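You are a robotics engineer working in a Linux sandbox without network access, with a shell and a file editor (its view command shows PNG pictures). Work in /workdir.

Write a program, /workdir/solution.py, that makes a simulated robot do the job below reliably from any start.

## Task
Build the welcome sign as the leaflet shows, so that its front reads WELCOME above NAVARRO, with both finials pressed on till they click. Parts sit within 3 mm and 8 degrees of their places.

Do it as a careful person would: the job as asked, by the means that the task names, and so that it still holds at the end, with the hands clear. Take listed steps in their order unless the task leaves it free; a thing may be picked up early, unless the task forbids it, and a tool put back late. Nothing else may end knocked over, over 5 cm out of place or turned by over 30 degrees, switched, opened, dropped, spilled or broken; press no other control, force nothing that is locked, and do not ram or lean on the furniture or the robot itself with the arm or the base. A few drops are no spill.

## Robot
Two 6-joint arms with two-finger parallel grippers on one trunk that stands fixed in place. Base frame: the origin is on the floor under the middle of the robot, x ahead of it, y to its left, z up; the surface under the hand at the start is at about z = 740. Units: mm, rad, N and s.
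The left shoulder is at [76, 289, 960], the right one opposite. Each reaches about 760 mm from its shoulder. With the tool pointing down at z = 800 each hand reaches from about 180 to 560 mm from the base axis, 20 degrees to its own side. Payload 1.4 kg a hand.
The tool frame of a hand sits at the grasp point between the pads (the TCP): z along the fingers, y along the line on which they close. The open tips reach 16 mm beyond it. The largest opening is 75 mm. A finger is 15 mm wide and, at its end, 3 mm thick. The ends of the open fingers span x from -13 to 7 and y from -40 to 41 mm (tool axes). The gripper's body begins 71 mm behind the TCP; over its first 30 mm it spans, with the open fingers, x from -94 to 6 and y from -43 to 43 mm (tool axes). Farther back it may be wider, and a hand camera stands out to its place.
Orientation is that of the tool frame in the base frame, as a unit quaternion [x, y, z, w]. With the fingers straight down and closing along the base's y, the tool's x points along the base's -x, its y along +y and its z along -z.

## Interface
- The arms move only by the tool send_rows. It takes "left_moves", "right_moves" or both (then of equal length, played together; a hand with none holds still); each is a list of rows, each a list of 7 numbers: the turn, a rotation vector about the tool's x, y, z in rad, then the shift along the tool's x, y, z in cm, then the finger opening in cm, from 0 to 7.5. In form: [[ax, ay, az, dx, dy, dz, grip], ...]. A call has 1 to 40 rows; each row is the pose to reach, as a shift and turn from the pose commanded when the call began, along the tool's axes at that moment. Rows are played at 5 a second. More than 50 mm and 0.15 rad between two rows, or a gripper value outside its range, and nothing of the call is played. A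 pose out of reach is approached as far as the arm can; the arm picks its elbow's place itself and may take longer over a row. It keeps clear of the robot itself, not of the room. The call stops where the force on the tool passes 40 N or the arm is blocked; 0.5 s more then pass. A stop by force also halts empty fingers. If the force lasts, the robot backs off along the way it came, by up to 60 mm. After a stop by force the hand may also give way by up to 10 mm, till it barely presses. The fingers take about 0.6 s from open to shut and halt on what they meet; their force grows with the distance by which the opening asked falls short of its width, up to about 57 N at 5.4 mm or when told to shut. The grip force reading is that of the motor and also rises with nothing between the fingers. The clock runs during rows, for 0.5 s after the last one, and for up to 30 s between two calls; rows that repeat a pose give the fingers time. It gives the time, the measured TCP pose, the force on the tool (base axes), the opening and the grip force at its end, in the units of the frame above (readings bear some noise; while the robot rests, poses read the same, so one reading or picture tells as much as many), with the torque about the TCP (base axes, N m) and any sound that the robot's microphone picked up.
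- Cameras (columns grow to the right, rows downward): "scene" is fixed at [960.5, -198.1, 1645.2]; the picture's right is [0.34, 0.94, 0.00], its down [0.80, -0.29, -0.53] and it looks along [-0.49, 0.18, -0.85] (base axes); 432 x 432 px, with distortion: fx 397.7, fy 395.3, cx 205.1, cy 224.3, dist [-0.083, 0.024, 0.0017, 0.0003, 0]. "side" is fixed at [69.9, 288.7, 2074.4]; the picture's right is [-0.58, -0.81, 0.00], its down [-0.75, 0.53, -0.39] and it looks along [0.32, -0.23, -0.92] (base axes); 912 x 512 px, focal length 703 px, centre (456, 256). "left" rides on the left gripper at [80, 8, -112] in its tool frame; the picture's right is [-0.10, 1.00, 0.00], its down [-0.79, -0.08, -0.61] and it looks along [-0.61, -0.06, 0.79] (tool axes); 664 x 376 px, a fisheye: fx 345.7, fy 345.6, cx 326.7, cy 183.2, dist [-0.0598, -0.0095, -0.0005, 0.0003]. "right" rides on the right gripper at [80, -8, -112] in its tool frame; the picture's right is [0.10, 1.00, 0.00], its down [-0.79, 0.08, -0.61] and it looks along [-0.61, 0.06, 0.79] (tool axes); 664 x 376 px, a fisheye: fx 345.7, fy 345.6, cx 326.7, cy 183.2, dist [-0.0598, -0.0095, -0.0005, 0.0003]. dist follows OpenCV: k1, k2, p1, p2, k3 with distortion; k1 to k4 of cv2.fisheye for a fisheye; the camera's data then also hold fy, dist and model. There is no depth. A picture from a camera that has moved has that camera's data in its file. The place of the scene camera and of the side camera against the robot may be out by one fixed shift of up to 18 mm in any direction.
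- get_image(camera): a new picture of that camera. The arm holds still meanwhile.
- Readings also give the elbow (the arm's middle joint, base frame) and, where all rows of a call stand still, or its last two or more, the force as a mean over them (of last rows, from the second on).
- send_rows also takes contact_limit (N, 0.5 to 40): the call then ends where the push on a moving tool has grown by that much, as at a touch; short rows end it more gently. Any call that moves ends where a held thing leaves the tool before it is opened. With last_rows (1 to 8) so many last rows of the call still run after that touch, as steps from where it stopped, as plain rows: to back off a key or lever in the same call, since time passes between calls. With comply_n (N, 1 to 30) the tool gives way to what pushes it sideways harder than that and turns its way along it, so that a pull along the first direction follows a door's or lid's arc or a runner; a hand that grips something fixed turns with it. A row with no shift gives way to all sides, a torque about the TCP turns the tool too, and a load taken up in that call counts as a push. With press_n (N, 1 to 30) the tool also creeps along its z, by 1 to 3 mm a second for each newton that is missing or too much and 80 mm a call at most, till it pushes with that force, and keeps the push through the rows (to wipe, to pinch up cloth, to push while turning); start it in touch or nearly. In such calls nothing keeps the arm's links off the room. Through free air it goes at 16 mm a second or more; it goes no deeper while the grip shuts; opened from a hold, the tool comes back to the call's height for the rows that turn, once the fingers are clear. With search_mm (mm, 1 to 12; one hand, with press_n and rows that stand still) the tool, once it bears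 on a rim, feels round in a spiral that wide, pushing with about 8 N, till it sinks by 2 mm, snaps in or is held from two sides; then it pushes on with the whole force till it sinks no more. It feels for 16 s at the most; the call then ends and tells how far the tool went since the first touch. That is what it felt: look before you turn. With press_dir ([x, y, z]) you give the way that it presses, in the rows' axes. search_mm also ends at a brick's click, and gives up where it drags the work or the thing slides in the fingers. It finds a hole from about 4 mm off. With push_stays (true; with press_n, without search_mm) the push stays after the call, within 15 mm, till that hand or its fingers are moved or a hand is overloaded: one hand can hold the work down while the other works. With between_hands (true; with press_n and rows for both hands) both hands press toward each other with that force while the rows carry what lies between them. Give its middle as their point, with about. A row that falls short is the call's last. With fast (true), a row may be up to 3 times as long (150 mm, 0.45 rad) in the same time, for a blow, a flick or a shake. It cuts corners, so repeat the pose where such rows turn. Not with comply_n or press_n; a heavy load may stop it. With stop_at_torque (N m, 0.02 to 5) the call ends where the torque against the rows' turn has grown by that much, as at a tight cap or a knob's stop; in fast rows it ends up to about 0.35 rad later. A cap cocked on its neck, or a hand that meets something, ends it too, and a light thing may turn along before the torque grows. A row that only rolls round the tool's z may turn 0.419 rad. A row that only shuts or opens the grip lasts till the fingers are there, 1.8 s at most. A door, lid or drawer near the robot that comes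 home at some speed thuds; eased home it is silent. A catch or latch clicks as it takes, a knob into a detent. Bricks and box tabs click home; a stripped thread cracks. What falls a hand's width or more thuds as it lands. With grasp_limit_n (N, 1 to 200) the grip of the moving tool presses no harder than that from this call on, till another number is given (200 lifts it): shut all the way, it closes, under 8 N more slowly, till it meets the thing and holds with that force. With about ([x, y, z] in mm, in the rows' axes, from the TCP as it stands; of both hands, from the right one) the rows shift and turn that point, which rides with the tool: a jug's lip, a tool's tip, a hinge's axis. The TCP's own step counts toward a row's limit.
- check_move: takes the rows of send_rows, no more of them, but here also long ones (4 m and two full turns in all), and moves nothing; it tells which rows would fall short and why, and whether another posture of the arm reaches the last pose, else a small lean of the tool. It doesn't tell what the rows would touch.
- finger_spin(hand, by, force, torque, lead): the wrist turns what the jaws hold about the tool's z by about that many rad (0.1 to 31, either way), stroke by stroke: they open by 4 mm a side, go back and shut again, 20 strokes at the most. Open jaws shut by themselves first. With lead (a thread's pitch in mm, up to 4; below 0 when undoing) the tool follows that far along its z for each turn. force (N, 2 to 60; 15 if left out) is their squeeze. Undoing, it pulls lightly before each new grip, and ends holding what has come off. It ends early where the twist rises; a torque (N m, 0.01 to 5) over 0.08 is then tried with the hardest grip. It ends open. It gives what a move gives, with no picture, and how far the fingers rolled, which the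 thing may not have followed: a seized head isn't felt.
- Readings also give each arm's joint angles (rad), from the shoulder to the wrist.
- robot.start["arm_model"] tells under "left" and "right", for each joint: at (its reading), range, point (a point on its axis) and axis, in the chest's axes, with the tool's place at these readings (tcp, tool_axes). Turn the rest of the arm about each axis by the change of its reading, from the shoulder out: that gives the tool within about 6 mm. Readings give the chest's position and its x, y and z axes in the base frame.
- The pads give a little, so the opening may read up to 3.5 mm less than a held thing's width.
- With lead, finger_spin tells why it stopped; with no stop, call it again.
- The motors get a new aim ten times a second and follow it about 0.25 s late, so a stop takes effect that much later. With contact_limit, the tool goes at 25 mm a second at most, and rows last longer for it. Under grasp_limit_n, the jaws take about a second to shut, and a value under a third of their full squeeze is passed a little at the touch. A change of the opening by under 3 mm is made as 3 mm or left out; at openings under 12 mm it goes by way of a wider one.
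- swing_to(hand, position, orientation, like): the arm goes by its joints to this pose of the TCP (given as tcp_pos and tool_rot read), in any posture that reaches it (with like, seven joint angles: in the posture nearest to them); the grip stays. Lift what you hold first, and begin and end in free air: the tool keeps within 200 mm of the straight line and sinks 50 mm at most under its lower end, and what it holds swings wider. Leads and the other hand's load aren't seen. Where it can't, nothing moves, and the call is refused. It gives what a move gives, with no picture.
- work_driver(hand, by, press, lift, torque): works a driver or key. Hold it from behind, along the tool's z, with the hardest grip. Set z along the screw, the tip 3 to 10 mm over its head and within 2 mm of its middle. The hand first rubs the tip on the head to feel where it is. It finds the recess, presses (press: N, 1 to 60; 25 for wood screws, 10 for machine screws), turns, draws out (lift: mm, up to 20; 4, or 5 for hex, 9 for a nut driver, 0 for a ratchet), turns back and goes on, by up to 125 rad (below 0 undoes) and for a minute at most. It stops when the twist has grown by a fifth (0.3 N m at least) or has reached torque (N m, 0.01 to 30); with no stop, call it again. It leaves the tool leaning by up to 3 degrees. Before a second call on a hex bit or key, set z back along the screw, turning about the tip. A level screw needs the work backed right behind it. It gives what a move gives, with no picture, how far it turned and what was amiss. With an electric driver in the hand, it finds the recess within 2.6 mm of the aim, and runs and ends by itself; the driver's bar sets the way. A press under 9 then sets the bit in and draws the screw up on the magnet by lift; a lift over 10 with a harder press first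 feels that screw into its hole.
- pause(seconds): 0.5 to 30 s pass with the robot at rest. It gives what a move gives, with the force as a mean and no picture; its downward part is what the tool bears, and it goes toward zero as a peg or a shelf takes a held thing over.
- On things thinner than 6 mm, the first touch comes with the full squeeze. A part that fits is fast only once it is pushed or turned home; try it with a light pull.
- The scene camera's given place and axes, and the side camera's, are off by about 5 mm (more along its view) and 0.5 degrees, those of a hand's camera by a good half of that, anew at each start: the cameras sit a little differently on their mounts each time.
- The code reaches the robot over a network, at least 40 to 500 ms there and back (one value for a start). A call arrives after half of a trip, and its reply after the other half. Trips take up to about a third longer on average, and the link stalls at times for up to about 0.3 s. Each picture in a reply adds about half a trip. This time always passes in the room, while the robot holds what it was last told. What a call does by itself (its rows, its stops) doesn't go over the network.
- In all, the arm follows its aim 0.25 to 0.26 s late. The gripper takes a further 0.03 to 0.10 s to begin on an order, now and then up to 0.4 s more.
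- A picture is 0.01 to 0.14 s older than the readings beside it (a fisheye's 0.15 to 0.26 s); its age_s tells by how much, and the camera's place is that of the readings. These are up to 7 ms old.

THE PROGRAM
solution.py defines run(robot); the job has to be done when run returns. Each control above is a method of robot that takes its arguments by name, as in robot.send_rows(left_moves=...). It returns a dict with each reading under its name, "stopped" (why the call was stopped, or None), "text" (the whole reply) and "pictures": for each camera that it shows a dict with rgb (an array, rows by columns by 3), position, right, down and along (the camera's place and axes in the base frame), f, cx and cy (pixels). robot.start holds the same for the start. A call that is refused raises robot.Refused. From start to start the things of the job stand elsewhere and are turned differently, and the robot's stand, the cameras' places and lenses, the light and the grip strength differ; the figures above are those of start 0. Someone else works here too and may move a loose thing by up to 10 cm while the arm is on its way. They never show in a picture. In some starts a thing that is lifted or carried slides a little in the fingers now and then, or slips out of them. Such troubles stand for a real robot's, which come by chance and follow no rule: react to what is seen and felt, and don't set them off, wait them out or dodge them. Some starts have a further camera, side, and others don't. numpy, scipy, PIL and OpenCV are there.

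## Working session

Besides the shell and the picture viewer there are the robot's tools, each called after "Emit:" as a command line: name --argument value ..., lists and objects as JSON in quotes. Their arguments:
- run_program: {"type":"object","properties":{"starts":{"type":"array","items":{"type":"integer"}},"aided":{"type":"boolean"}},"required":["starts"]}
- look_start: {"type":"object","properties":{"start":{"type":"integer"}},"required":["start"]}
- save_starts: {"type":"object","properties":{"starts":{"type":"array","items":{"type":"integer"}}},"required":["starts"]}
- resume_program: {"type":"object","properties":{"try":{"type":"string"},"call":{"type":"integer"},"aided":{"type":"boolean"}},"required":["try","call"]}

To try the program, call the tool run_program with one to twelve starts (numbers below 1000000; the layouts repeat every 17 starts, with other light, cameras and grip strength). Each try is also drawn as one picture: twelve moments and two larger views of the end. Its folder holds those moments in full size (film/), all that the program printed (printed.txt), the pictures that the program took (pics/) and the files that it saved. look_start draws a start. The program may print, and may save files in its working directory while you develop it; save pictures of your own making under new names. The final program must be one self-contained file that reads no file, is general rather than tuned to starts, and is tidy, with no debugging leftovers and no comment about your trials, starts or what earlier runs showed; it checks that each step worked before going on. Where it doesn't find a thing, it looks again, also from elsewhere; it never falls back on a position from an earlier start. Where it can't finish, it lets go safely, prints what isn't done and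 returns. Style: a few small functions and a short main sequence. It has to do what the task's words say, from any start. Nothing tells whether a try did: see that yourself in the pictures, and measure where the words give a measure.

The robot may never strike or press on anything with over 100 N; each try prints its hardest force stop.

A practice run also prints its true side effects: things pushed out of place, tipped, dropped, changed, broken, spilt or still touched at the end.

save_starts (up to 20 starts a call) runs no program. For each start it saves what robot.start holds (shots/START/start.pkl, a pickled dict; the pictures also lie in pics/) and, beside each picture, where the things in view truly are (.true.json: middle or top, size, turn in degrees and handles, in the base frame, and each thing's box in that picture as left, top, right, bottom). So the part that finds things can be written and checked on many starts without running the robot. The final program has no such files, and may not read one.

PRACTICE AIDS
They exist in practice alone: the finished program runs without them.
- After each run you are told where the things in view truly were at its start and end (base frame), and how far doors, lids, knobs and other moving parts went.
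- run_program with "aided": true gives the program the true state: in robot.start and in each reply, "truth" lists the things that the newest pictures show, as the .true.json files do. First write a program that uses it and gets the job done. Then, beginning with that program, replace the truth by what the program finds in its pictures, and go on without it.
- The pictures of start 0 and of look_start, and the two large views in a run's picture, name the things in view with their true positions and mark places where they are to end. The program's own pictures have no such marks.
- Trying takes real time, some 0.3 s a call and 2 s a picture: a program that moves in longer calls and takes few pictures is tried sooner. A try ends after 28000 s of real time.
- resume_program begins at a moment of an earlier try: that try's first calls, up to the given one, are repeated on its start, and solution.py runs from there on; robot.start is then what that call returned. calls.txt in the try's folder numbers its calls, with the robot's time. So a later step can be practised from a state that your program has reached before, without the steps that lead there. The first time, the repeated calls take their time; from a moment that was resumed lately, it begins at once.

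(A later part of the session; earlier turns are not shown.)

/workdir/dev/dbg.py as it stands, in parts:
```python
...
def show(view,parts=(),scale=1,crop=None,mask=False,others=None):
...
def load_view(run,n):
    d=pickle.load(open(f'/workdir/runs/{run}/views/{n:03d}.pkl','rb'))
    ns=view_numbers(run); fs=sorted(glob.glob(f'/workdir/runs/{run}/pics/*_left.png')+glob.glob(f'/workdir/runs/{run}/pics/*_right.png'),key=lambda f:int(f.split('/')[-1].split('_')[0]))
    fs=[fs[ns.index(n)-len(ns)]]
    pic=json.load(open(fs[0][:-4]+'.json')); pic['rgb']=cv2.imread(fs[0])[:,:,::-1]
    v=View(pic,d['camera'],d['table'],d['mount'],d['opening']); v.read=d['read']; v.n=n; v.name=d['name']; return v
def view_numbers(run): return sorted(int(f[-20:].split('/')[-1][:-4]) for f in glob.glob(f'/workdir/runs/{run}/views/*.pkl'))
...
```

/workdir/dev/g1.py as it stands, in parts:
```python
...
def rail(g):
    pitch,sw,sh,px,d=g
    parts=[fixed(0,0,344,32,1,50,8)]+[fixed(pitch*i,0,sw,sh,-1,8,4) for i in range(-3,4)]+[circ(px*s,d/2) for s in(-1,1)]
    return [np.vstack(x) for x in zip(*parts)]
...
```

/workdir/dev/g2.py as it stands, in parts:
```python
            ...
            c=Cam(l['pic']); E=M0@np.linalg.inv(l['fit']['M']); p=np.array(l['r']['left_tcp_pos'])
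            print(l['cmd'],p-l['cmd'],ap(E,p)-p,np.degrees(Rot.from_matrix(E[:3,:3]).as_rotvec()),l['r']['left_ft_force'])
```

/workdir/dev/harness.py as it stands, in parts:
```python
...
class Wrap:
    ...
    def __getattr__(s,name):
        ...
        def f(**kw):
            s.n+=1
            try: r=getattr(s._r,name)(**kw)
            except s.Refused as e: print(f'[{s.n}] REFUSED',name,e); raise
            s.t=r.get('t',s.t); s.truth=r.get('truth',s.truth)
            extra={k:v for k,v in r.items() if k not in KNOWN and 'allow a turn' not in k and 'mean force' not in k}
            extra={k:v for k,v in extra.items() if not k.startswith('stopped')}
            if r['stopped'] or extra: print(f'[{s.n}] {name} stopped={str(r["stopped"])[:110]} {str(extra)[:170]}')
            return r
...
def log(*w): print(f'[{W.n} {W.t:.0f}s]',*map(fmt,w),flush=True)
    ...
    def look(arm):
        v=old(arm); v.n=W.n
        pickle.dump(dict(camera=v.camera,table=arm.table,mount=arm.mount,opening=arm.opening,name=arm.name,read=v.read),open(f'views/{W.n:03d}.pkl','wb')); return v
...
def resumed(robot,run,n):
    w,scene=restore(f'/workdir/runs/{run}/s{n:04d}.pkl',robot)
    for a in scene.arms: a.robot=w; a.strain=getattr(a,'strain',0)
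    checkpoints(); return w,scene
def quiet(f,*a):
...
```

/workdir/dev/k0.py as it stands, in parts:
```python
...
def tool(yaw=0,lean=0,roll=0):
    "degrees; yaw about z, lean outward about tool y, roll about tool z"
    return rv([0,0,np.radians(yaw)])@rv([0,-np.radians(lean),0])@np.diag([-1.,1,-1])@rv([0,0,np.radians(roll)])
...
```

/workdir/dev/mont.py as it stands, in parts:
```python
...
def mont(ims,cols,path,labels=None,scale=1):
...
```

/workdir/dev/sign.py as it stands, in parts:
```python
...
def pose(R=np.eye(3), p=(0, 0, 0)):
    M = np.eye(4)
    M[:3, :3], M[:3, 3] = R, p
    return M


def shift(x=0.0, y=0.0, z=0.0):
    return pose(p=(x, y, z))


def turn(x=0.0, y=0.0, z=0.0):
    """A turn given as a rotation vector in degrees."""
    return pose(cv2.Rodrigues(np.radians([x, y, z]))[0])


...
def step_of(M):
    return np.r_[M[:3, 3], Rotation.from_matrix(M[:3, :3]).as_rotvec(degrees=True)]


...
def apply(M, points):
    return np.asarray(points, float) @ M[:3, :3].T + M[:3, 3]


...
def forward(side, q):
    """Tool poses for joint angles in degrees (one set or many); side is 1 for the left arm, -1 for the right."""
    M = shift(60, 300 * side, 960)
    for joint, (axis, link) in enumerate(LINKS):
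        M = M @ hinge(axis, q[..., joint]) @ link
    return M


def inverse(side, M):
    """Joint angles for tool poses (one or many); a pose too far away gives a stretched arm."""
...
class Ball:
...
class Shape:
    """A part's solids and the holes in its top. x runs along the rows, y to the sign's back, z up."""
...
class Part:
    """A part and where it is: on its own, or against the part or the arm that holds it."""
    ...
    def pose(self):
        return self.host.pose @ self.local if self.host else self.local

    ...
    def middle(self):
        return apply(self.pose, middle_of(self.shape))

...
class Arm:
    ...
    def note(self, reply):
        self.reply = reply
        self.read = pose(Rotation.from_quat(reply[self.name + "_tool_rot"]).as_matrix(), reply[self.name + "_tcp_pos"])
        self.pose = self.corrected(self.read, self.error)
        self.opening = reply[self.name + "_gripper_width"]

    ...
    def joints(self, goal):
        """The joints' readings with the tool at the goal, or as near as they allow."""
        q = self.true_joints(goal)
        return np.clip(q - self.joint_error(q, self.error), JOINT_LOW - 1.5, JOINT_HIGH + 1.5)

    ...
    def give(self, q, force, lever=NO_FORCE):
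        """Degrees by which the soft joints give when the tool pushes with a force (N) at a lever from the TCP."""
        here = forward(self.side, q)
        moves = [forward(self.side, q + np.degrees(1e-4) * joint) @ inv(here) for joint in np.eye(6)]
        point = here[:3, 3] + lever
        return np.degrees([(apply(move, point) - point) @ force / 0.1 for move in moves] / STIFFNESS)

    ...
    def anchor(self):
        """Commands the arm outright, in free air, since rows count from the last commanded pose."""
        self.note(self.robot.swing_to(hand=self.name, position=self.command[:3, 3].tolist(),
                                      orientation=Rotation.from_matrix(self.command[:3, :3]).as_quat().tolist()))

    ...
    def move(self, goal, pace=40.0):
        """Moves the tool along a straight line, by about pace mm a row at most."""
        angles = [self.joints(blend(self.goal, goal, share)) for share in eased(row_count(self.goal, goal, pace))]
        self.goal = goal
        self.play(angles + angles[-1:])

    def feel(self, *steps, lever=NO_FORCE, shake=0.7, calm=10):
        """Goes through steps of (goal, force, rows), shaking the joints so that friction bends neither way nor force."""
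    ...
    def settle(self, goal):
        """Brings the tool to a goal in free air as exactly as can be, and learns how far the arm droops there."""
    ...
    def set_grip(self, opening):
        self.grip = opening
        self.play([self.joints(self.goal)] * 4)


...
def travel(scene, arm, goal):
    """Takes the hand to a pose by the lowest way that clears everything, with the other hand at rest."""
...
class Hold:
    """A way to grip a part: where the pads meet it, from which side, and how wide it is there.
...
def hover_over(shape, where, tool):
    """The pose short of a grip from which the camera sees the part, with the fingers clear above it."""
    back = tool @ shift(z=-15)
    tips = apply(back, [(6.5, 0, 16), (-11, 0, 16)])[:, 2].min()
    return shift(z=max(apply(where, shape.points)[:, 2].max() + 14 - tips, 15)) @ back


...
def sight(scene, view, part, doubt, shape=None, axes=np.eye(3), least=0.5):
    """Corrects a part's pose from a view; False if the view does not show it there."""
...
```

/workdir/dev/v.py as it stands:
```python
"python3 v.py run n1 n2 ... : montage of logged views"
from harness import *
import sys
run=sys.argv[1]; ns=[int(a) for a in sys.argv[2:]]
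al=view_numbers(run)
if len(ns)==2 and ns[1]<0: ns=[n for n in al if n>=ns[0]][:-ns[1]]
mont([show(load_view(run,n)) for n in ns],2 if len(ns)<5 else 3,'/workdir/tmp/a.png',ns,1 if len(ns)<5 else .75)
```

```bash
cd /workdir; cat runs/021_start4/log.txt | cut -c1-170; cd dev; python3 v.py 021_start4 282 -12
```

```text
[282 0s] == advance 9
[282 0s] take finial right [ 540.  -161.7  740. ]/0.2/0.0 lean 34.99 to [468. 131. 854.]/-62.5/0.0 True
[284 597s]    settled [-3.73 -1.13 -4.33] [ 0.12 -0.42 -0.2  -0.64 -0.28 -0.18]
[285 600s]    settled [-2.44 -0.57 -2.43] [-0.03 -0.05 -0.11 -0.29  0.   -0.02]
[286 603s]    settled [1.44 0.   2.49] [-0.04 -0.01  0.23 -0.29 -0.03 -0.05]
[287 603s]    sight finial [ 4.12  3.56 -1.12  0.03 -0.09  0.61] 0.72 0.79 47
[288 606s]    at grip [-1.88  1.26  1.94 -0.02 -0.11  0.  ]
[289 608s]    gripped 22.90 [-0.52  0.99  1.48 -0.02  0.04  0.  ]
[291 610s]    sight finial [ 0.19 -0.54 -1.45  0.03 -0.04 -0.  ] 0.68 0.74 38
[293 617s]    sight rail [-2.17 -0.36  0.82  0.    0.51 -0.13] 0.90 0.90 137
[293 617s]    sight finial [ 0.04  0.01  0.8  -0.23  0.14 -0.01] 0.67 0.70 39
[293 617s]    miss [ 3.7  -2.31  5.84 -1.14 -0.37  0.41]
[294 621s]    settled [0.37 2.65 3.69] [-0.09  0.13 -0.48  0.37  0.09 -0.29]
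[295 624s]    settled [-1.06 -0.92 -3.48] [ 0.02 -0.11 -0.43 -0.02  0.01 -0.07]
[296 627s]    settled [1.16 0.77 3.75] [ 0.03 -0.33  0.51 -0.58  0.03 -0.05]
[297 627s]    sight rail [ 0.66 -0.24  0.75  0.08 -0.19 -0.3 ] 0.90 0.88 154
[297 627s]    sight finial [ 0.11 -0.77  0.15 -0.31  0.01 -0.  ] 0.74 0.68 39
[297 627s]    miss [-0.62 -2.59 -3.4  -0.47  0.31  0.2 ]
[298 630s]    settled [ 0.06 -0.39 -2.2 ] [ 0.03 -0.2  -0.28 -0.12 -0.05 -0.14]
[299 630s]    sight rail [ 0.8   0.57 -0.4  -0.02 -0.01 -0.04] 0.85 0.83 145
[299 630s]    sight finial [-0.61  4.94 -1.1   1.17  0.83 -0.02] 0.68 0.90 39
[299 630s]    miss [-1.85  4.99  1.78  1.44  1.12 -0.09]
[300 633s]    settled [-0.82  0.59 -0.76] [ 0.03 -0.1  -0.13 -0.23 -0.11 -0.25]
[301 633s]    sight rail [-0.55 -0.31  0.25  0.02 -0.   -0.09] 0.93 0.91 148
[301 633s]    sight finial [-0.02 -0.37  0.03 -0.25  0.05 -0.01] 0.74 0.77 39
[301 633s]    miss [ 1.5  -0.35  0.85 -0.2   0.08  0.02]
[302 637s]    finial on pin [-0.42 -3.37  1.5  -0.93 -0.07  0.1 ]
[303 639s]    pressed 5 [-2.15 -4.25  0.57 -0.17  0.04  0.33] [3.1, 2.0, 4.7] 23.20
[305 642s]    pressed 10 [-2.55 -5.33 -1.45 -0.44 -0.01  0.28] [1.7, 0.8, 9.3] 23.20
[307 645s]    pressed 16 [-2.86 -7.43 -4.24 -0.6  -0.28  0.08] [0.0, 0.0, 15.4] 23.20
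[309] send_rows stopped=stopped in row 9 (right hand): the arm was blocked; the commanded pose is now the measured one {'stops so far': 1}
[309 648s] TROUBLE stopped in row 9 (right hand): the arm was blocked; the commanded pose is now the measured one
[309 648s] lost finial [470.1 135.7 858.7]/-63.6/2.4
[310] send_rows stopped=None {'stops so far': 1}
[311] send_rows stopped=None {'stops so far': 1}
[312] send_rows stopped=None {'stops so far': 1}
[313] send_rows stopped=None {'stops so far': 1}
[315] send_rows stopped=None {'stops so far': 1}
[317] send_rows stopped=None {'stops so far': 1}
[319] send_rows stopped=None {'stops so far': 1}
[320 665s] found finial [568.6  97.6 740. ]/-90.0/0.0
[320 665s] == advance 9
[320 665s] take finial left [568.6  97.6 740. ]/-135.0/0.0 lean 20.00 to [467.6 131.9 856.2]/-93.2/0.3 True
[321] send_rows stopped=None {'stops so far': 1}
[322] send_rows stopped=None {'stops so far': 1}
[322 676s]    settled [ 1.19 -0.25 -0.1 ] [-0.01 -0.06 -0.41  0.26  0.04 -0.02]
[323 676s]    sight finial [-0.  0.  0.  0.  0. -0.] 0.00 0.00 46
[323 676s] lost finial [568.6  97.6 740. ]/-135.0/0.0
[323 676s] TROUBLE the finial is not where it was
[324] send_rows stopped=None {'stops so far': 1}
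[326] send_rows stopped=None {'stops so far': 1}
[328] send_rows stopped=None {'stops so far': 1}
[330] send_rows stopped=None {'stops so far': 1}
[332] send_rows stopped=None {'stops so far': 1}
[334] send_rows stopped=None {'stops so far': 1}
[336] send_rows stopped=None {'stops so far': 1}
[338] send_rows stopped=None {'stops so far': 1}
[340] send_rows stopped=None {'stops so far': 1}
[342] send_rows stopped=None {'stops so far': 1}
[344] send_rows stopped=None {'stops so far': 1}
[346] send_rows stopped=None {'stops so far': 1}
[347] send_rows stopped=None {'stops so far': 1}
[349] send_rows stopped=None {'stops so far': 1}
[351] send_rows stopped=None {'stops so far': 1}
[353] send_rows stopped=None {'stops so far': 1}
[355] send_rows stopped=None {'stops so far': 1}
[357] send_rows stopped=None {'stops so far': 1}
[359] send_rows stopped=None {'stops so far': 1}
[361] send_rows stopped=None {'stops so far': 1}
[362] send_rows stopped=None {'stops so far': 1}
[364] send_rows stopped=None {'stops so far': 1}
[366] send_rows stopped=None {'stops so far': 1}
[368] send_rows stopped=None {'stops so far': 1}
[370] send_rows stopped=None {'stops so far': 1}
[372] send_rows stopped=None {'stops so far': 1}
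[374] send_rows stopped=None {'stops so far': 1}
[376] send_rows stopped=None {'stops so far': 1}
[377] send_rows stopped=None {'stops so far': 1}
[379] send_rows stopped=None {'stops so far': 1}
[381] send_rows stopped=None {'stops so far': 1}
[383] send_rows stopped=None {'stops so far': 1}
[385] send_rows stopped=None {'stops so far': 1}
[387] send_rows stopped=None {'stops so far': 1}
[389] send_rows stopped=None {'stops so far': 1}
[391] send_rows stopped=None {'stops so far': 1}
[392] send_rows stopped=None {'stops so far': 1}
[394] send_rows stopped=None {'stops so far': 1}
[396] send_rows stopped=None {'stops so far': 1}
[398] send_rows stopped=None {'stops so far': 1}
[400] send_rows stopped=None {'stops so far': 1}
[402] send_rows stopped=None {'stops so far': 1}
[404] send_rows stopped=None {'stops so far': 1}
[406] send_rows stopped=None {'stops so far': 1}
[407] send_rows stopped=None {'stops so far': 1}
[409] send_rows stopped=None {'stops so far': 1}
[411] send_rows stopped=None {'stops so far': 1}
[413] send_rows stopped=None {'stops so far': 1}
[415] send_rows stopped=None {'stops so far': 1}
[417] send_rows stopped=None {'stops so far': 1}
[419] send_rows stopped=None {'stops so far': 1}
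[421] send_rows stopped=None {'stops so far': 1}
[422] send_rows stopped=None {'stops so far': 1}
[424] send_rows stopped=None {'stops so far': 1}
[426] send_rows stopped=None {'stops so far': 1}
[428] send_rows stopped=None {'stops so far': 1}
[430] send_rows stopped=None {'stops so far': 1}
[432] send_rows stopped=None {'stops so far': 1}
[434] send_rows stopped=None {'stops so far': 1}
[436] send_rows stopped=None {'stops so far': 1}
[437] send_rows stopped=None {'stops so far': 1}
[439] send_rows stopped=None {'stops so far': 1}
[441] send_rows stopped=None {'stops so far': 1}
[443] send_rows stopped=None {'stops so far': 1}
[445] send_rows stopped=None {'stops so far': 1}
[447] send_rows stopped=None {'stops so far': 1}
[449] send_rows stopped=None {'stops so far': 1}
STUCK could not find every finial
```

View /workdir/tmp/a.png

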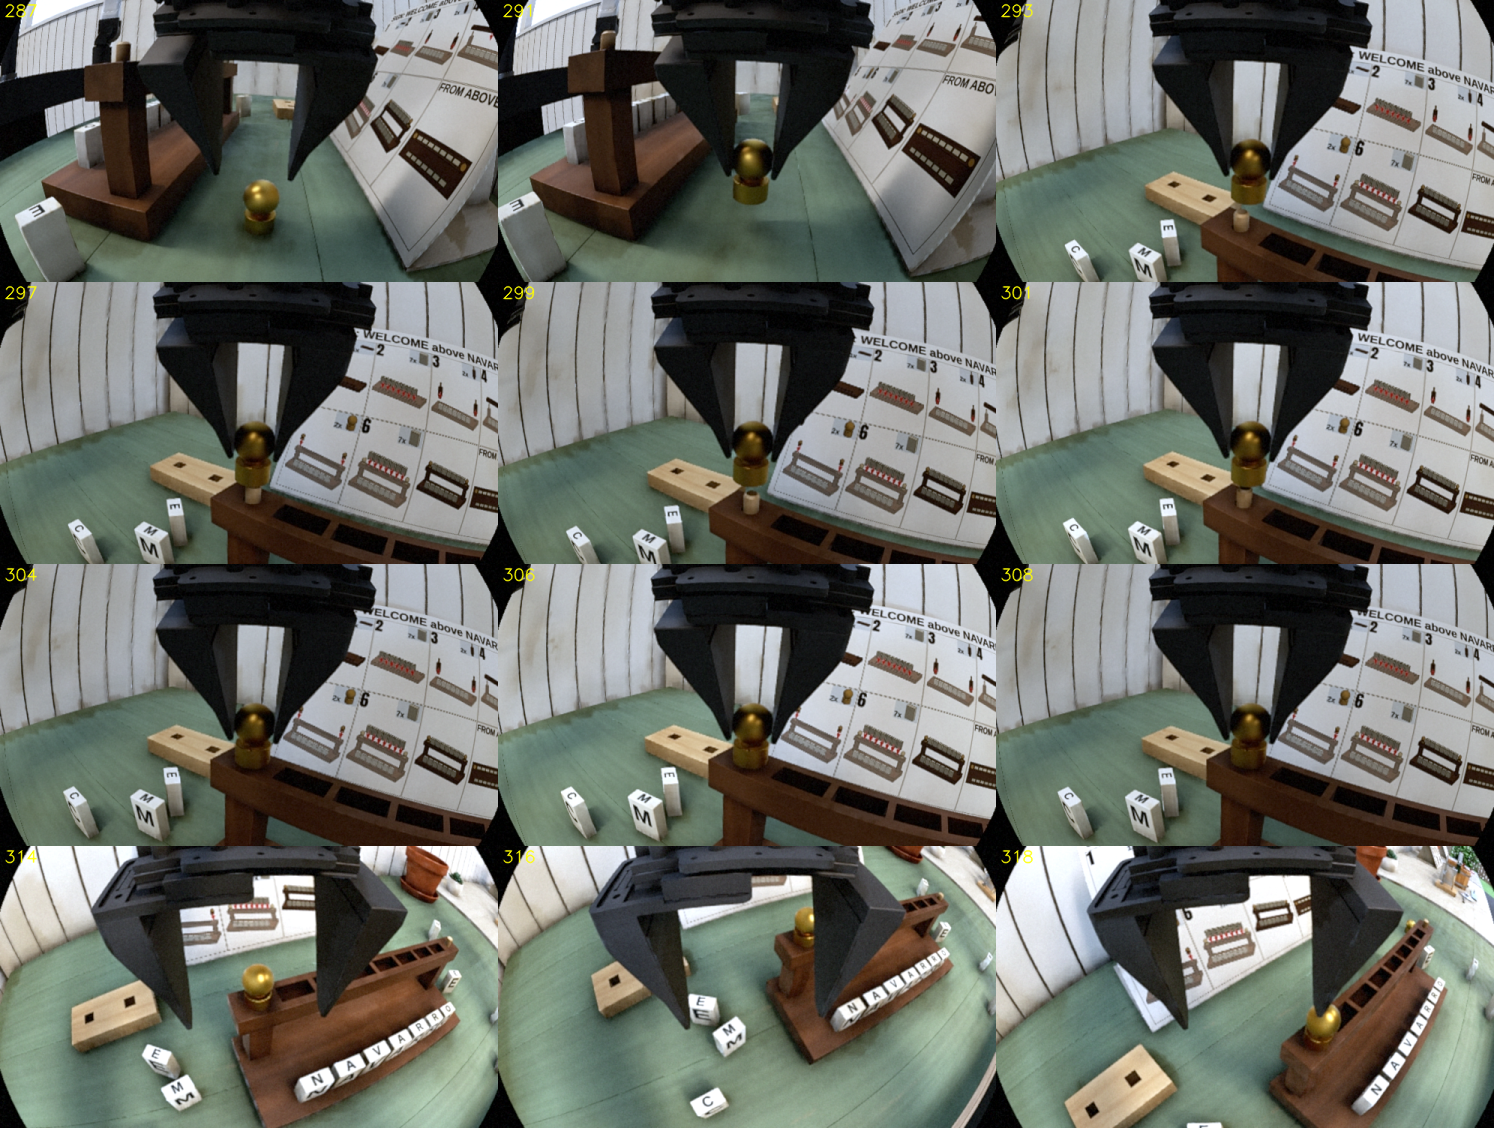

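```bash
cd /workdir/dev; sed -i "s/if not k.startswith('stopped')}/if not k.startswith('stop')}/" harness.py; cat > t25.py <<'E'
from harness import *
n,scene=pickle.load(open('/workdir/runs/020_start4/s0282.pkl','rb'))
L,R=scene.arms
v=load_view('021_start4',308); q=inverse(-1,v.read); print(q)
def rep(arm,q,F):
    g=arm.give(q,F*DOWN); a,b=forward(arm.side,q),forward(arm.side,q+g); print(F,'q',q.round(),'give',g.round(1),(b-a)[:3,3].round(),np.linalg.norm(step_of(inv(a)@b)[3:]).round(1))
for F in (16,22): rep(R,q,F)
for x,y in ((460,150),(500,150),(480,80)):
  for lean in (0,10,20,30,45):
    yaw=np.degrees(np.arctan2(y-300,x-60)); rep(L,inverse(1,aim((x,y,888),yaw,lean)),30)
E
python3 t25.py
```

```text
[ 51.25  52.15  53.57  40.73 -14.65  18.23]
16 q [ 51.  52.  54.  41. -15.  18.] give [-0.   6.4  4.   8.9  2.2  0.1] [-47. -48. -90.] 19.4
22 q [ 51.  52.  54.  41. -15.  18.] give [-0.   8.8  5.5 12.2  3.   0.2] [ -67.  -70. -117.] 26.6
30 q [-21.  49.  56.  75.   0.   0.] give [ 0.   8.7  4.5 -7.6 -0.   0. ] [ -7.   3. -84.] 5.7
30 q [-21.  37.  75.  58.  -0.   0.] give [ 0.   8.7  5.3 -0.3 -0.  -0. ] [-42.  16. -79.] 13.8
30 q [-21.  28.  91.  41.   0.   0.] give [ 0.   8.7  6.1  7.  -0.  -0. ] [-78.  29. -80.] 21.9
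30 q [-21.  20. 105.  25.  -0.   0.] give [ 0.   8.7  6.8 14.1 -0.  -0. ] [-113.   42.  -87.] 29.7
30 q [-21.  11. 123.   0.   0.   0.] give [ 0.   8.7  7.6 23.8 -0.  -0. ] [-158.   59. -109.] 40.2
30 q [-19.  71.  14.  95.  -0.   0.] give [ 0.   9.5  4.2 -7.6 -0.   0. ] [ -2.   1. -95.] 6.2
30 q [-19.  47.  58.  65.   0.   0.] give [ 0.   9.6  5.4 -0.3 -0.  -0. ] [-43.  15. -91.] 14.7
30 q [-19.  36.  78.  46.  -0.   0.] give [ 0.   9.6  6.2  7.  -0.  -0. ] [-80.  27. -92.] 22.8
30 q [-19.  28.  94.  29.  -0.   0.] give [ 0.   9.6  6.9 14.1 -0.  -0. ] [-116.   40.  -98.] 30.6
30 q [-19.  19. 114.   3.  -0.   0.] give [ 0.   9.6  7.7 23.8 -0.  -0. ] [-163.   56. -120.] 41.1
30 q [-28.  71.  14.  95.   0.  -0.] give [ 0.   9.6  4.2 -7.6 -0.   0. ] [ -2.   1. -96.] 6.2
30 q [-28.  50.  52.  67.   0.  -0.] give [ 0.   9.8  5.4 -0.3 -0.  -0. ] [-40.  21. -94.] 14.9
30 q [-28.  38.  74.  48.   0.  -0.] give [ 0.   9.8  6.2  7.  -0.  -0. ] [-75.  39. -95.] 23.0
30 q [-28.  30.  91.  30.   0.   0.] give [ 0.   9.8  7.  14.1 -0.  -0. ] [-109.   57. -101.] 30.8
30 q [-28.  21. 111.   3.   0.  -0.] give [ 0.   9.8  7.8 23.8 -0.  -0. ] [-153.   80. -122.] 41.4
```

```bash
cd /workdir; cat > solution.py <<'E'
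import sys; sys.path.insert(0,'/workdir/dev')
from harness import *
def go(scene):
    L,R=scene.arms; rail=scene.all(RAIL)[0]
    for a in scene.arms:
        a.note(a.robot.start); a.command=a.read; a.goal=a.pose; a.anchor(); a.grip=OPEN; a.droop*=0
    R.goal=R.rest; R.command=forward(-1,R.joints(R.rest)); R.anchor()
    f=min(scene.all(FINIAL),key=lambda p:np.linalg.norm(p.middle[:2]-[540,-161]))
    x=max((150,-150),key=lambda x:apply(rail.pose,[x,0,0])[1]); p=apply(rail.pose,[x,0,0])
    yaw=np.degrees(np.arctan2(p[1]-300,p[0]-60))
    f.put(shift(*p)@turn(z=yaw-90),rail); arm=L
    hold=Hold((0,0,BALL_Z),90,8,24,0); arm.grip=40
    travel(scene,arm,hover_over(FINIAL,f.pose,f.pose@hold.grip)); arm.settle(arm.goal); v=arm.look()
    sight(scene,v,rail,(3,3,2,1,.4,1)); sight(scene,v,f,(3,3,2,.5,.5,.1))
    grip=f.pose@hold.grip
    arm.feel((shift(z=10)@grip,NO_FORCE,5),(grip,NO_FORCE,3),calm=5,shake=.5); arm.set_grip(0); log(arm.opening); g0=arm.pose
    for force in (6,12,18,23,27,31,35):
        arm.feel((g0,force*DOWN,4),shake=.4,calm=3)
        log(force,(arm.pose-g0)[:3,3],arm.reply['left_ft_force'],arm.reply['left_wrist_torque'],arm.opening); arm.look()
        if 'click' in arm.reply['text']: print(arm.reply['text']); break
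    arm.feel((g0,NO_FORCE,6),shake=.4,calm=3); log((arm.pose-g0)[:3,3]); arm.look()
    arm.set_grip(40); arm.move(shift(z=40)@arm.goal,10); arm.look()
def run(robot):
    w,scene=resumed(robot,'020_start4',282); w.n=313
    quiet(go,scene)
E
```

```text
(no output)
```

Emit:
resume_program --try "021_start4" --call 313

```text
start 4: the program ran to its end; ended at 695 s after 27 calls; force stops 0; side effects: none; picture: runs/022_start4/film.png
truly, at the start (base frame, mm): sign base middle [425.0, -18.0, 753.0], turned -93.0 degrees; sign post middle [585.0, 338.0, 808.0], turned -86.0 degrees; sign post middle [590.0, 268.0, 808.0], turned -86.0 degrees; letter rail middle [297.0, -21.0, 751.0], turned -94.0 degrees; letter block middle [304.0, -343.0, 763.0], turned -89.0 degrees; letter block middle [485.0, 238.0, 763.0], turned -127.0 degrees; letter block middle [225.0, -257.0, 763.0], turned -74.0 degrees; letter block middle [380.0, 276.0, 763.0], turned -86.0 degrees; letter block middle [557.0, -255.0, 763.0], turned -88.0 degrees; letter block middle [440.0, 224.0, 763.0], turned -78.0 degrees; letter block middle [430.0, -245.0, 763.0], turned -109.0 degrees; letter block middle [426.0, 348.0, 763.0], turned -118.0 degrees; letter block middle [479.0, -278.0, 763.0], turned -80.0 degrees; letter block middle [271.0, 289.0, 763.0], turned -83.0 degrees; letter block middle [554.0, 184.0, 763.0], turned -67.0 degrees; letter block middle [445.0, -329.0, 763.0], turned -94.0 degrees
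truly, at the end (base frame, mm): sign base middle [422.0, -19.0, 753.0], turned -92.0 degrees; sign post middle [462.0, 130.0, 808.0], turned -92.0 degrees; sign post middle [450.0, -170.0, 808.0], turned 178.0 degrees; letter rail middle [456.0, -20.0, 843.0], turned 88.0 degrees; letter block middle [304.0, -343.0, 763.0], turned -89.0 degrees; letter block middle [485.0, 238.0, 763.0], turned -127.0 degrees; letter block middle [225.0, -257.0, 763.0], turned -74.0 degrees; letter block middle [380.0, 276.0, 763.0], turned -86.0 degrees; letter block middle [383.0, -131.0, 777.0], turned -92.0 degrees; letter block middle [440.0, 224.0, 763.0], turned -78.0 degrees; letter block middle [430.0, -245.0, 763.0], turned -109.0 degrees; letter block middle [394.0, 97.0, 777.0], turned -92.0 degrees; letter block middle [388.0, -17.0, 777.0], turned -94.0 degrees; letter block middle [390.0, 21.0, 777.0], turned -93.0 degrees; letter block middle [392.0, 59.0, 777.0], turned -94.0 degrees; letter block middle [386.0, -93.0, 777.0], turned -93.0 degrees
[334 688s] 35 [ -2.31   1.31 -10.29] [-2.8, 1.0, 30.1] [-0.17, -0.44, -0.03] 23.20
[336 691s] [ 0.36  0.11 -1.51]
```

```bash
cd /workdir; cat runs/022_start4/log.txt | cut -c1-200; cd dev; cat > vz.py <<'E'
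"python3 vz.py run n count [scale]: zoomed montage round the fingertips"
from harness import *
run=sys.argv[1]; ns=[n for n in view_numbers(run) if n>=int(sys.argv[2])][:int(sys.argv[3])]; sc=int(sys.argv[4]) if len(sys.argv)>4 else 2
V=[load_view(run,n) for n in ns]
mont([show(v,scale=sc,crop=(apply(v.tool,[8,0,32]),330,360)) for v in V],4,'/workdir/tmp/a.png',ns,1)
E
python3 vz.py 022_start4 313 12
```

```text
[318 666s]    settled [-0.56  0.17 -1.15] [-0. -0. -0.  0.  0. -0.]
[319 666s]    sight rail [-1.2  -1.17 -2.21  0.04  0.26 -0.17] 0.93 0.93 398
[319 666s]    sight finial [-0.06 -1.11  1.03 -0.01  0.01 -0.  ] 0.61 0.58 44
[321 672s] 23.20
[322 674s] 6 [-0.02  0.31 -0.76] [-0.3, 0.3, 4.8] [-0.01, -0.02, -0.01] 23.20
[324 676s] 12 [ 0.17  0.01 -1.16] [-0.4, 0.1, 11.4] [-0.09, -0.13, -0.01] 23.20
[326 678s] 18 [-0.04 -0.2  -2.06] [1.6, 0.4, 15.9] [-0.08, -0.14, -0.05] 23.20
[328 681s] 23 [ 0.25  0.4  -2.9 ] [-0.6, 0.7, 20.5] [-0.07, -0.2, 0.01] 23.20
[330] send_rows stopped=None {'heard': 'snap'}
[330 683s] 27 [-0.05  0.51 -4.06] [-1.7, 0.3, 24.6] [-0.16, -0.33, 0.04] 23.20
[332 686s] 31 [-1.58  1.22 -8.2 ] [-0.3, 0.6, 27.7] [-0.12, -0.35, -0.02] 23.20
[334 688s] 35 [ -2.31   1.31 -10.29] [-2.8, 1.0, 30.1] [-0.17, -0.44, -0.03] 23.20
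[336 691s] [ 0.36  0.11 -1.51]
```

View /workdir/tmp/a.png

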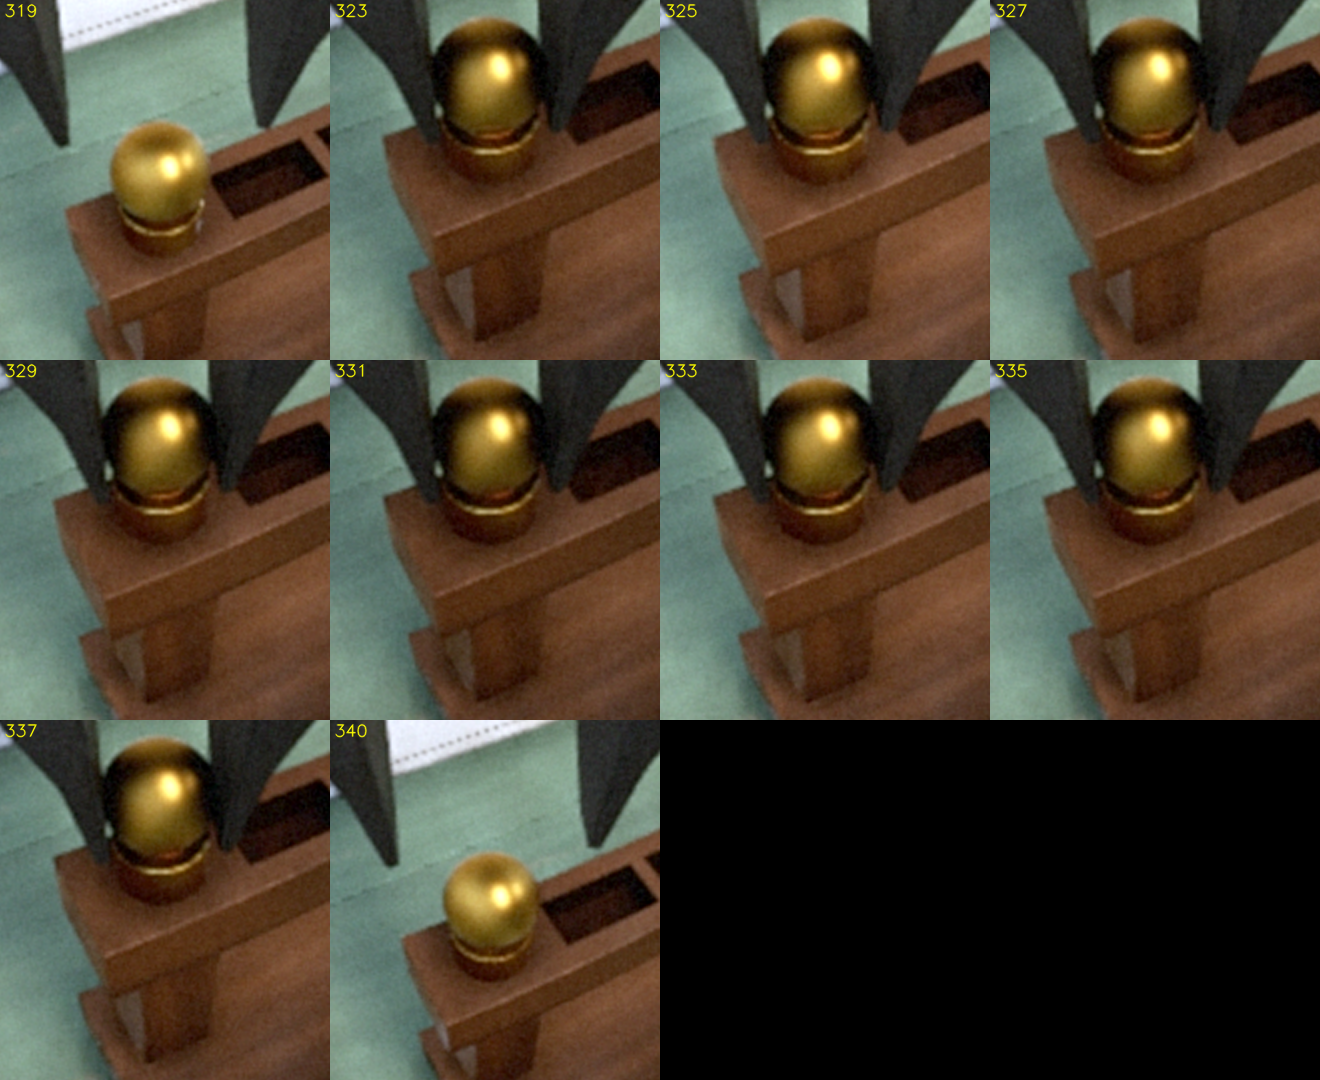

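```bash
cd /workdir; cd dev; cat > t26.py <<'E'
from harness import *
ims=[]
for run,k,lean in [('021_start4',k,35) for k in (291,293,297,299,301,304)]+[('022_start4',k,8) for k in (323,337)]:
    v=load_view(run,k)
    g=v.tool@inv(Hold((0,0,BALL_Z),90,lean,24,0).grip)
    F=[Fit([v],FINIAL,g,np.array((2,.5,2,.6,2.5,.6))*t,[],v.tool[:3,:3]) for t in (1,2.5)]
    print(k,*[f'{f.share:.2f} {step_of(inv(g)@f.pose)[:4]}' for f in F])
    ims.append(show(v,[Part(FINIAL,F[0].pose)],scale=4,crop=(apply(g,[0,0,18]),330,420)))
mont(ims,4,'/workdir/tmp/a.png',None,1)
E
python3 t26.py
```

```text
291 0.68 [ 0.25 -0.19 -2.06  0.26] 0.74 [ 0.5   7.74 -3.59  5.14]
293 0.69 [ 0.26  0.15 -1.35  0.04] 0.70 [-0.36  5.03 -2.61  0.44]
297 0.77 [ 0.44 -1.01 -1.18 -0.55] 0.68 [-0.22  3.15 -2.08  1.34]
299 0.64 [ 0.13  0.77 -1.48  0.23] 0.87 [-0.24  4.99 -2.51  1.44]
301 0.79 [ 0.38 -0.95 -1.18 -0.46] 0.77 [ 0.11  1.41 -1.8  -0.53]
304 0.71 [ 0.28 -0.29 -1.33 -0.42] 0.71 [ 0.27 -0.2  -1.51 -1.36]
323 0.37 [ 0.08  0.78  1.23 -0.04] 0.37 [-0.03  3.15  0.29  1.39]
337 0.23 [ 0.    0.63  1.25 -0.06] 0.16 [ 2.49 -6.07 -4.06 -1.83]
```

View /workdir/tmp/a.png

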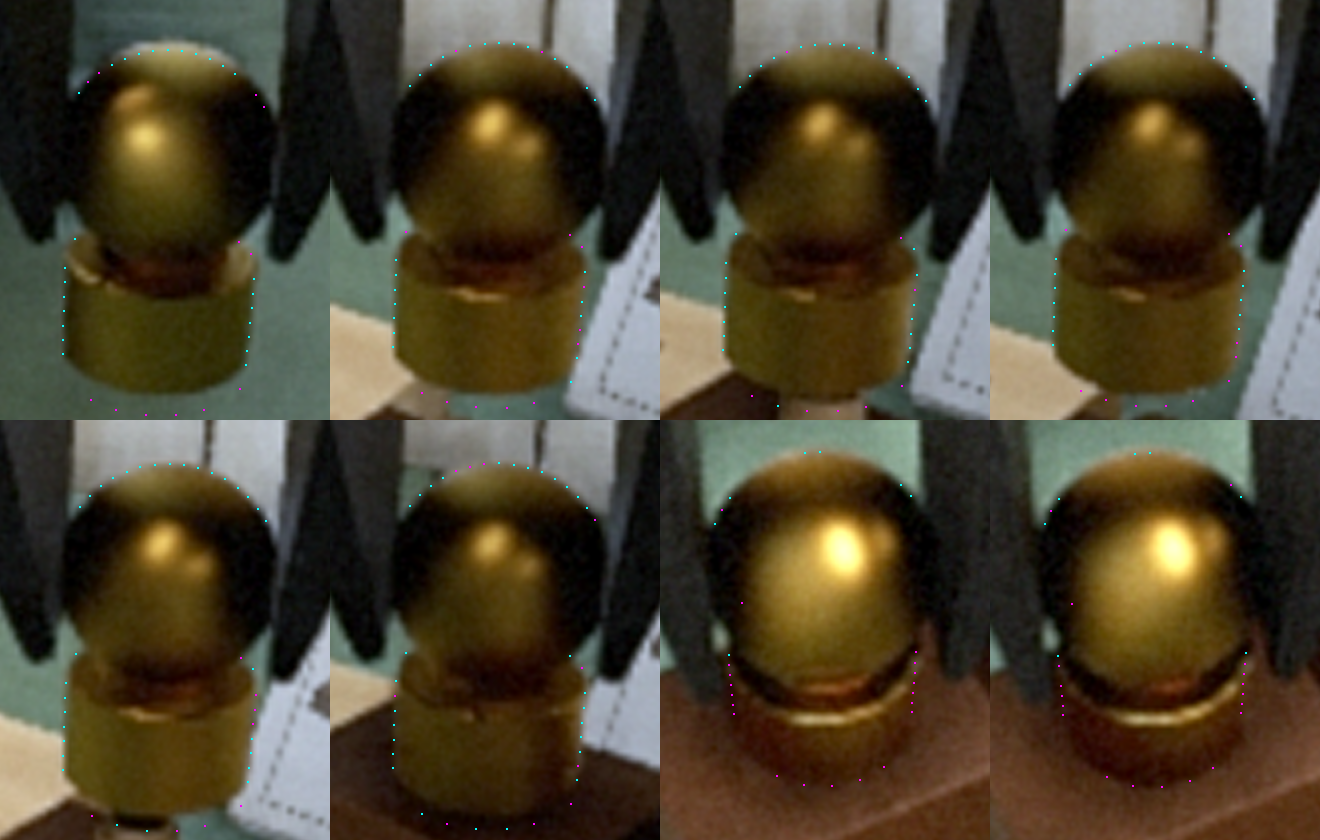

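```bash
cd /workdir/dev; cat > t27.py <<'E'
from harness import *
V=[]
for k in (291,293,299,301):
    v=load_view('021_start4',k); V.append((v,v.tool@inv(Hold((0,0,BALL_Z),90,35,24,0).grip)@shift(z=-1.3),(2,2,2,.6,.6,.1)))
v=load_view('021_start4',287); V.append((v,shift(544.1,-158.1,738.9),(2,2,2,.5,.5,.1)))
res=[]
for cr in (9.5,10,10.5):
 for bz in (22,22.5,23,23.5,24,24.5):
  for ch in (12,):
    S=Shape('finial',[Ball(12,bz,BRASS),Rod(cr,0,ch,BRASS)])
    F=[Fit([v],S,g@shift(z=BALL_Z-bz),d) for v,g,d in V]
    print(cr,bz,ch,np.round(np.mean([f.share for f in F]),2),np.round([f.share for f in F],2),np.round([step_of(inv(g@shift(z=BALL_Z-bz))@f.pose)[1] for (v,g,d),f in zip(V,F)],1))
S=Shape('finial',[Ball(12,23,BRASS),Rod(10,0,12,BRASS)])
mont([show(v,[Part(S,Fit([v],S,g@shift(z=2.5),d).pose)],scale=4,crop=(apply(g,[0,0,18]),300,420)) for v,g,d in V],5,'/workdir/tmp/a.png',None,1)
E
python3 t27.py
```

```text
9.5 22 12 0.49 [0.41 0.32 0.52 0.52 0.67] [-2.8 -0.2 -0.5 -0.2  0. ]
9.5 22.5 12 0.57 [0.67 0.5  0.55 0.48 0.64] [-1.3 -0.5 -0.7 -0.5 -0.2]
9.5 23 12 0.62 [0.7  0.61 0.67 0.55 0.61] [-0.4 -2.2 -1.6 -1.9 -0.5]
9.5 23.5 12 0.66 [0.73 0.62 0.69 0.65 0.63] [ 0.1 -1.7 -1.1 -1.7 -0.2]
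9.5 24 12 0.63 [0.64 0.59 0.69 0.66 0.6 ] [ 0.5 -0.8 -0.4 -0.7 -1.1]
9.5 24.5 12 0.62 [0.52 0.59 0.71 0.66 0.62] [ 0.7  0.3  0.3  0.4 -0.7]
10 22 12 0.65 [0.71 0.62 0.65 0.52 0.74] [-2.9 -2.5 -1.1 -1.7 -0. ]
10 22.5 12 0.73 [0.74 0.76 0.76 0.71 0.69] [-1.8 -3.2 -2.5 -2.9 -0.5]
10 23 12 0.76 [0.65 0.88 0.94 0.71 0.64] [-0.7 -2.5 -2.  -2.2 -0.3]
10 23.5 12 0.71 [0.56 0.74 0.85 0.65 0.74] [ 0.3 -1.3 -1.  -1.1 -1. ]
10 24 12 0.68 [0.56 0.65 0.86 0.71 0.63] [ 0.7 -0.1 -0.  -0.  -0.7]
10 24.5 12 0.66 [0.56 0.62 0.75 0.66 0.7 ] [ 1.2  1.   1.   0.8 -0.4]
10.5 22 12 0.71 [0.75 0.66 0.75 0.74 0.67] [-1.4 -0.3 -0.1 -0.5 -0.6]
10.5 22.5 12 0.73 [0.81 0.71 0.71 0.74 0.67] [-0.7 -1.7  0.1 -1.3 -0.1]
10.5 23 12 0.79 [0.81 0.81 0.75 0.83 0.77] [ 0.2 -1.5 -0.8 -1.2 -0.4]
10.5 23.5 12 0.8 [0.75 0.78 0.86 0.87 0.75] [ 1.  -0.5 -0.  -0.4 -0.5]
10.5 24 12 0.8 [0.67 0.81 0.92 0.89 0.73] [ 1.   0.7  0.8  0.2 -0.2]
10.5 24.5 12 0.79 [0.61 0.84 0.95 0.79 0.76] [-0.2  1.5  1.8  1.   0.2]
```

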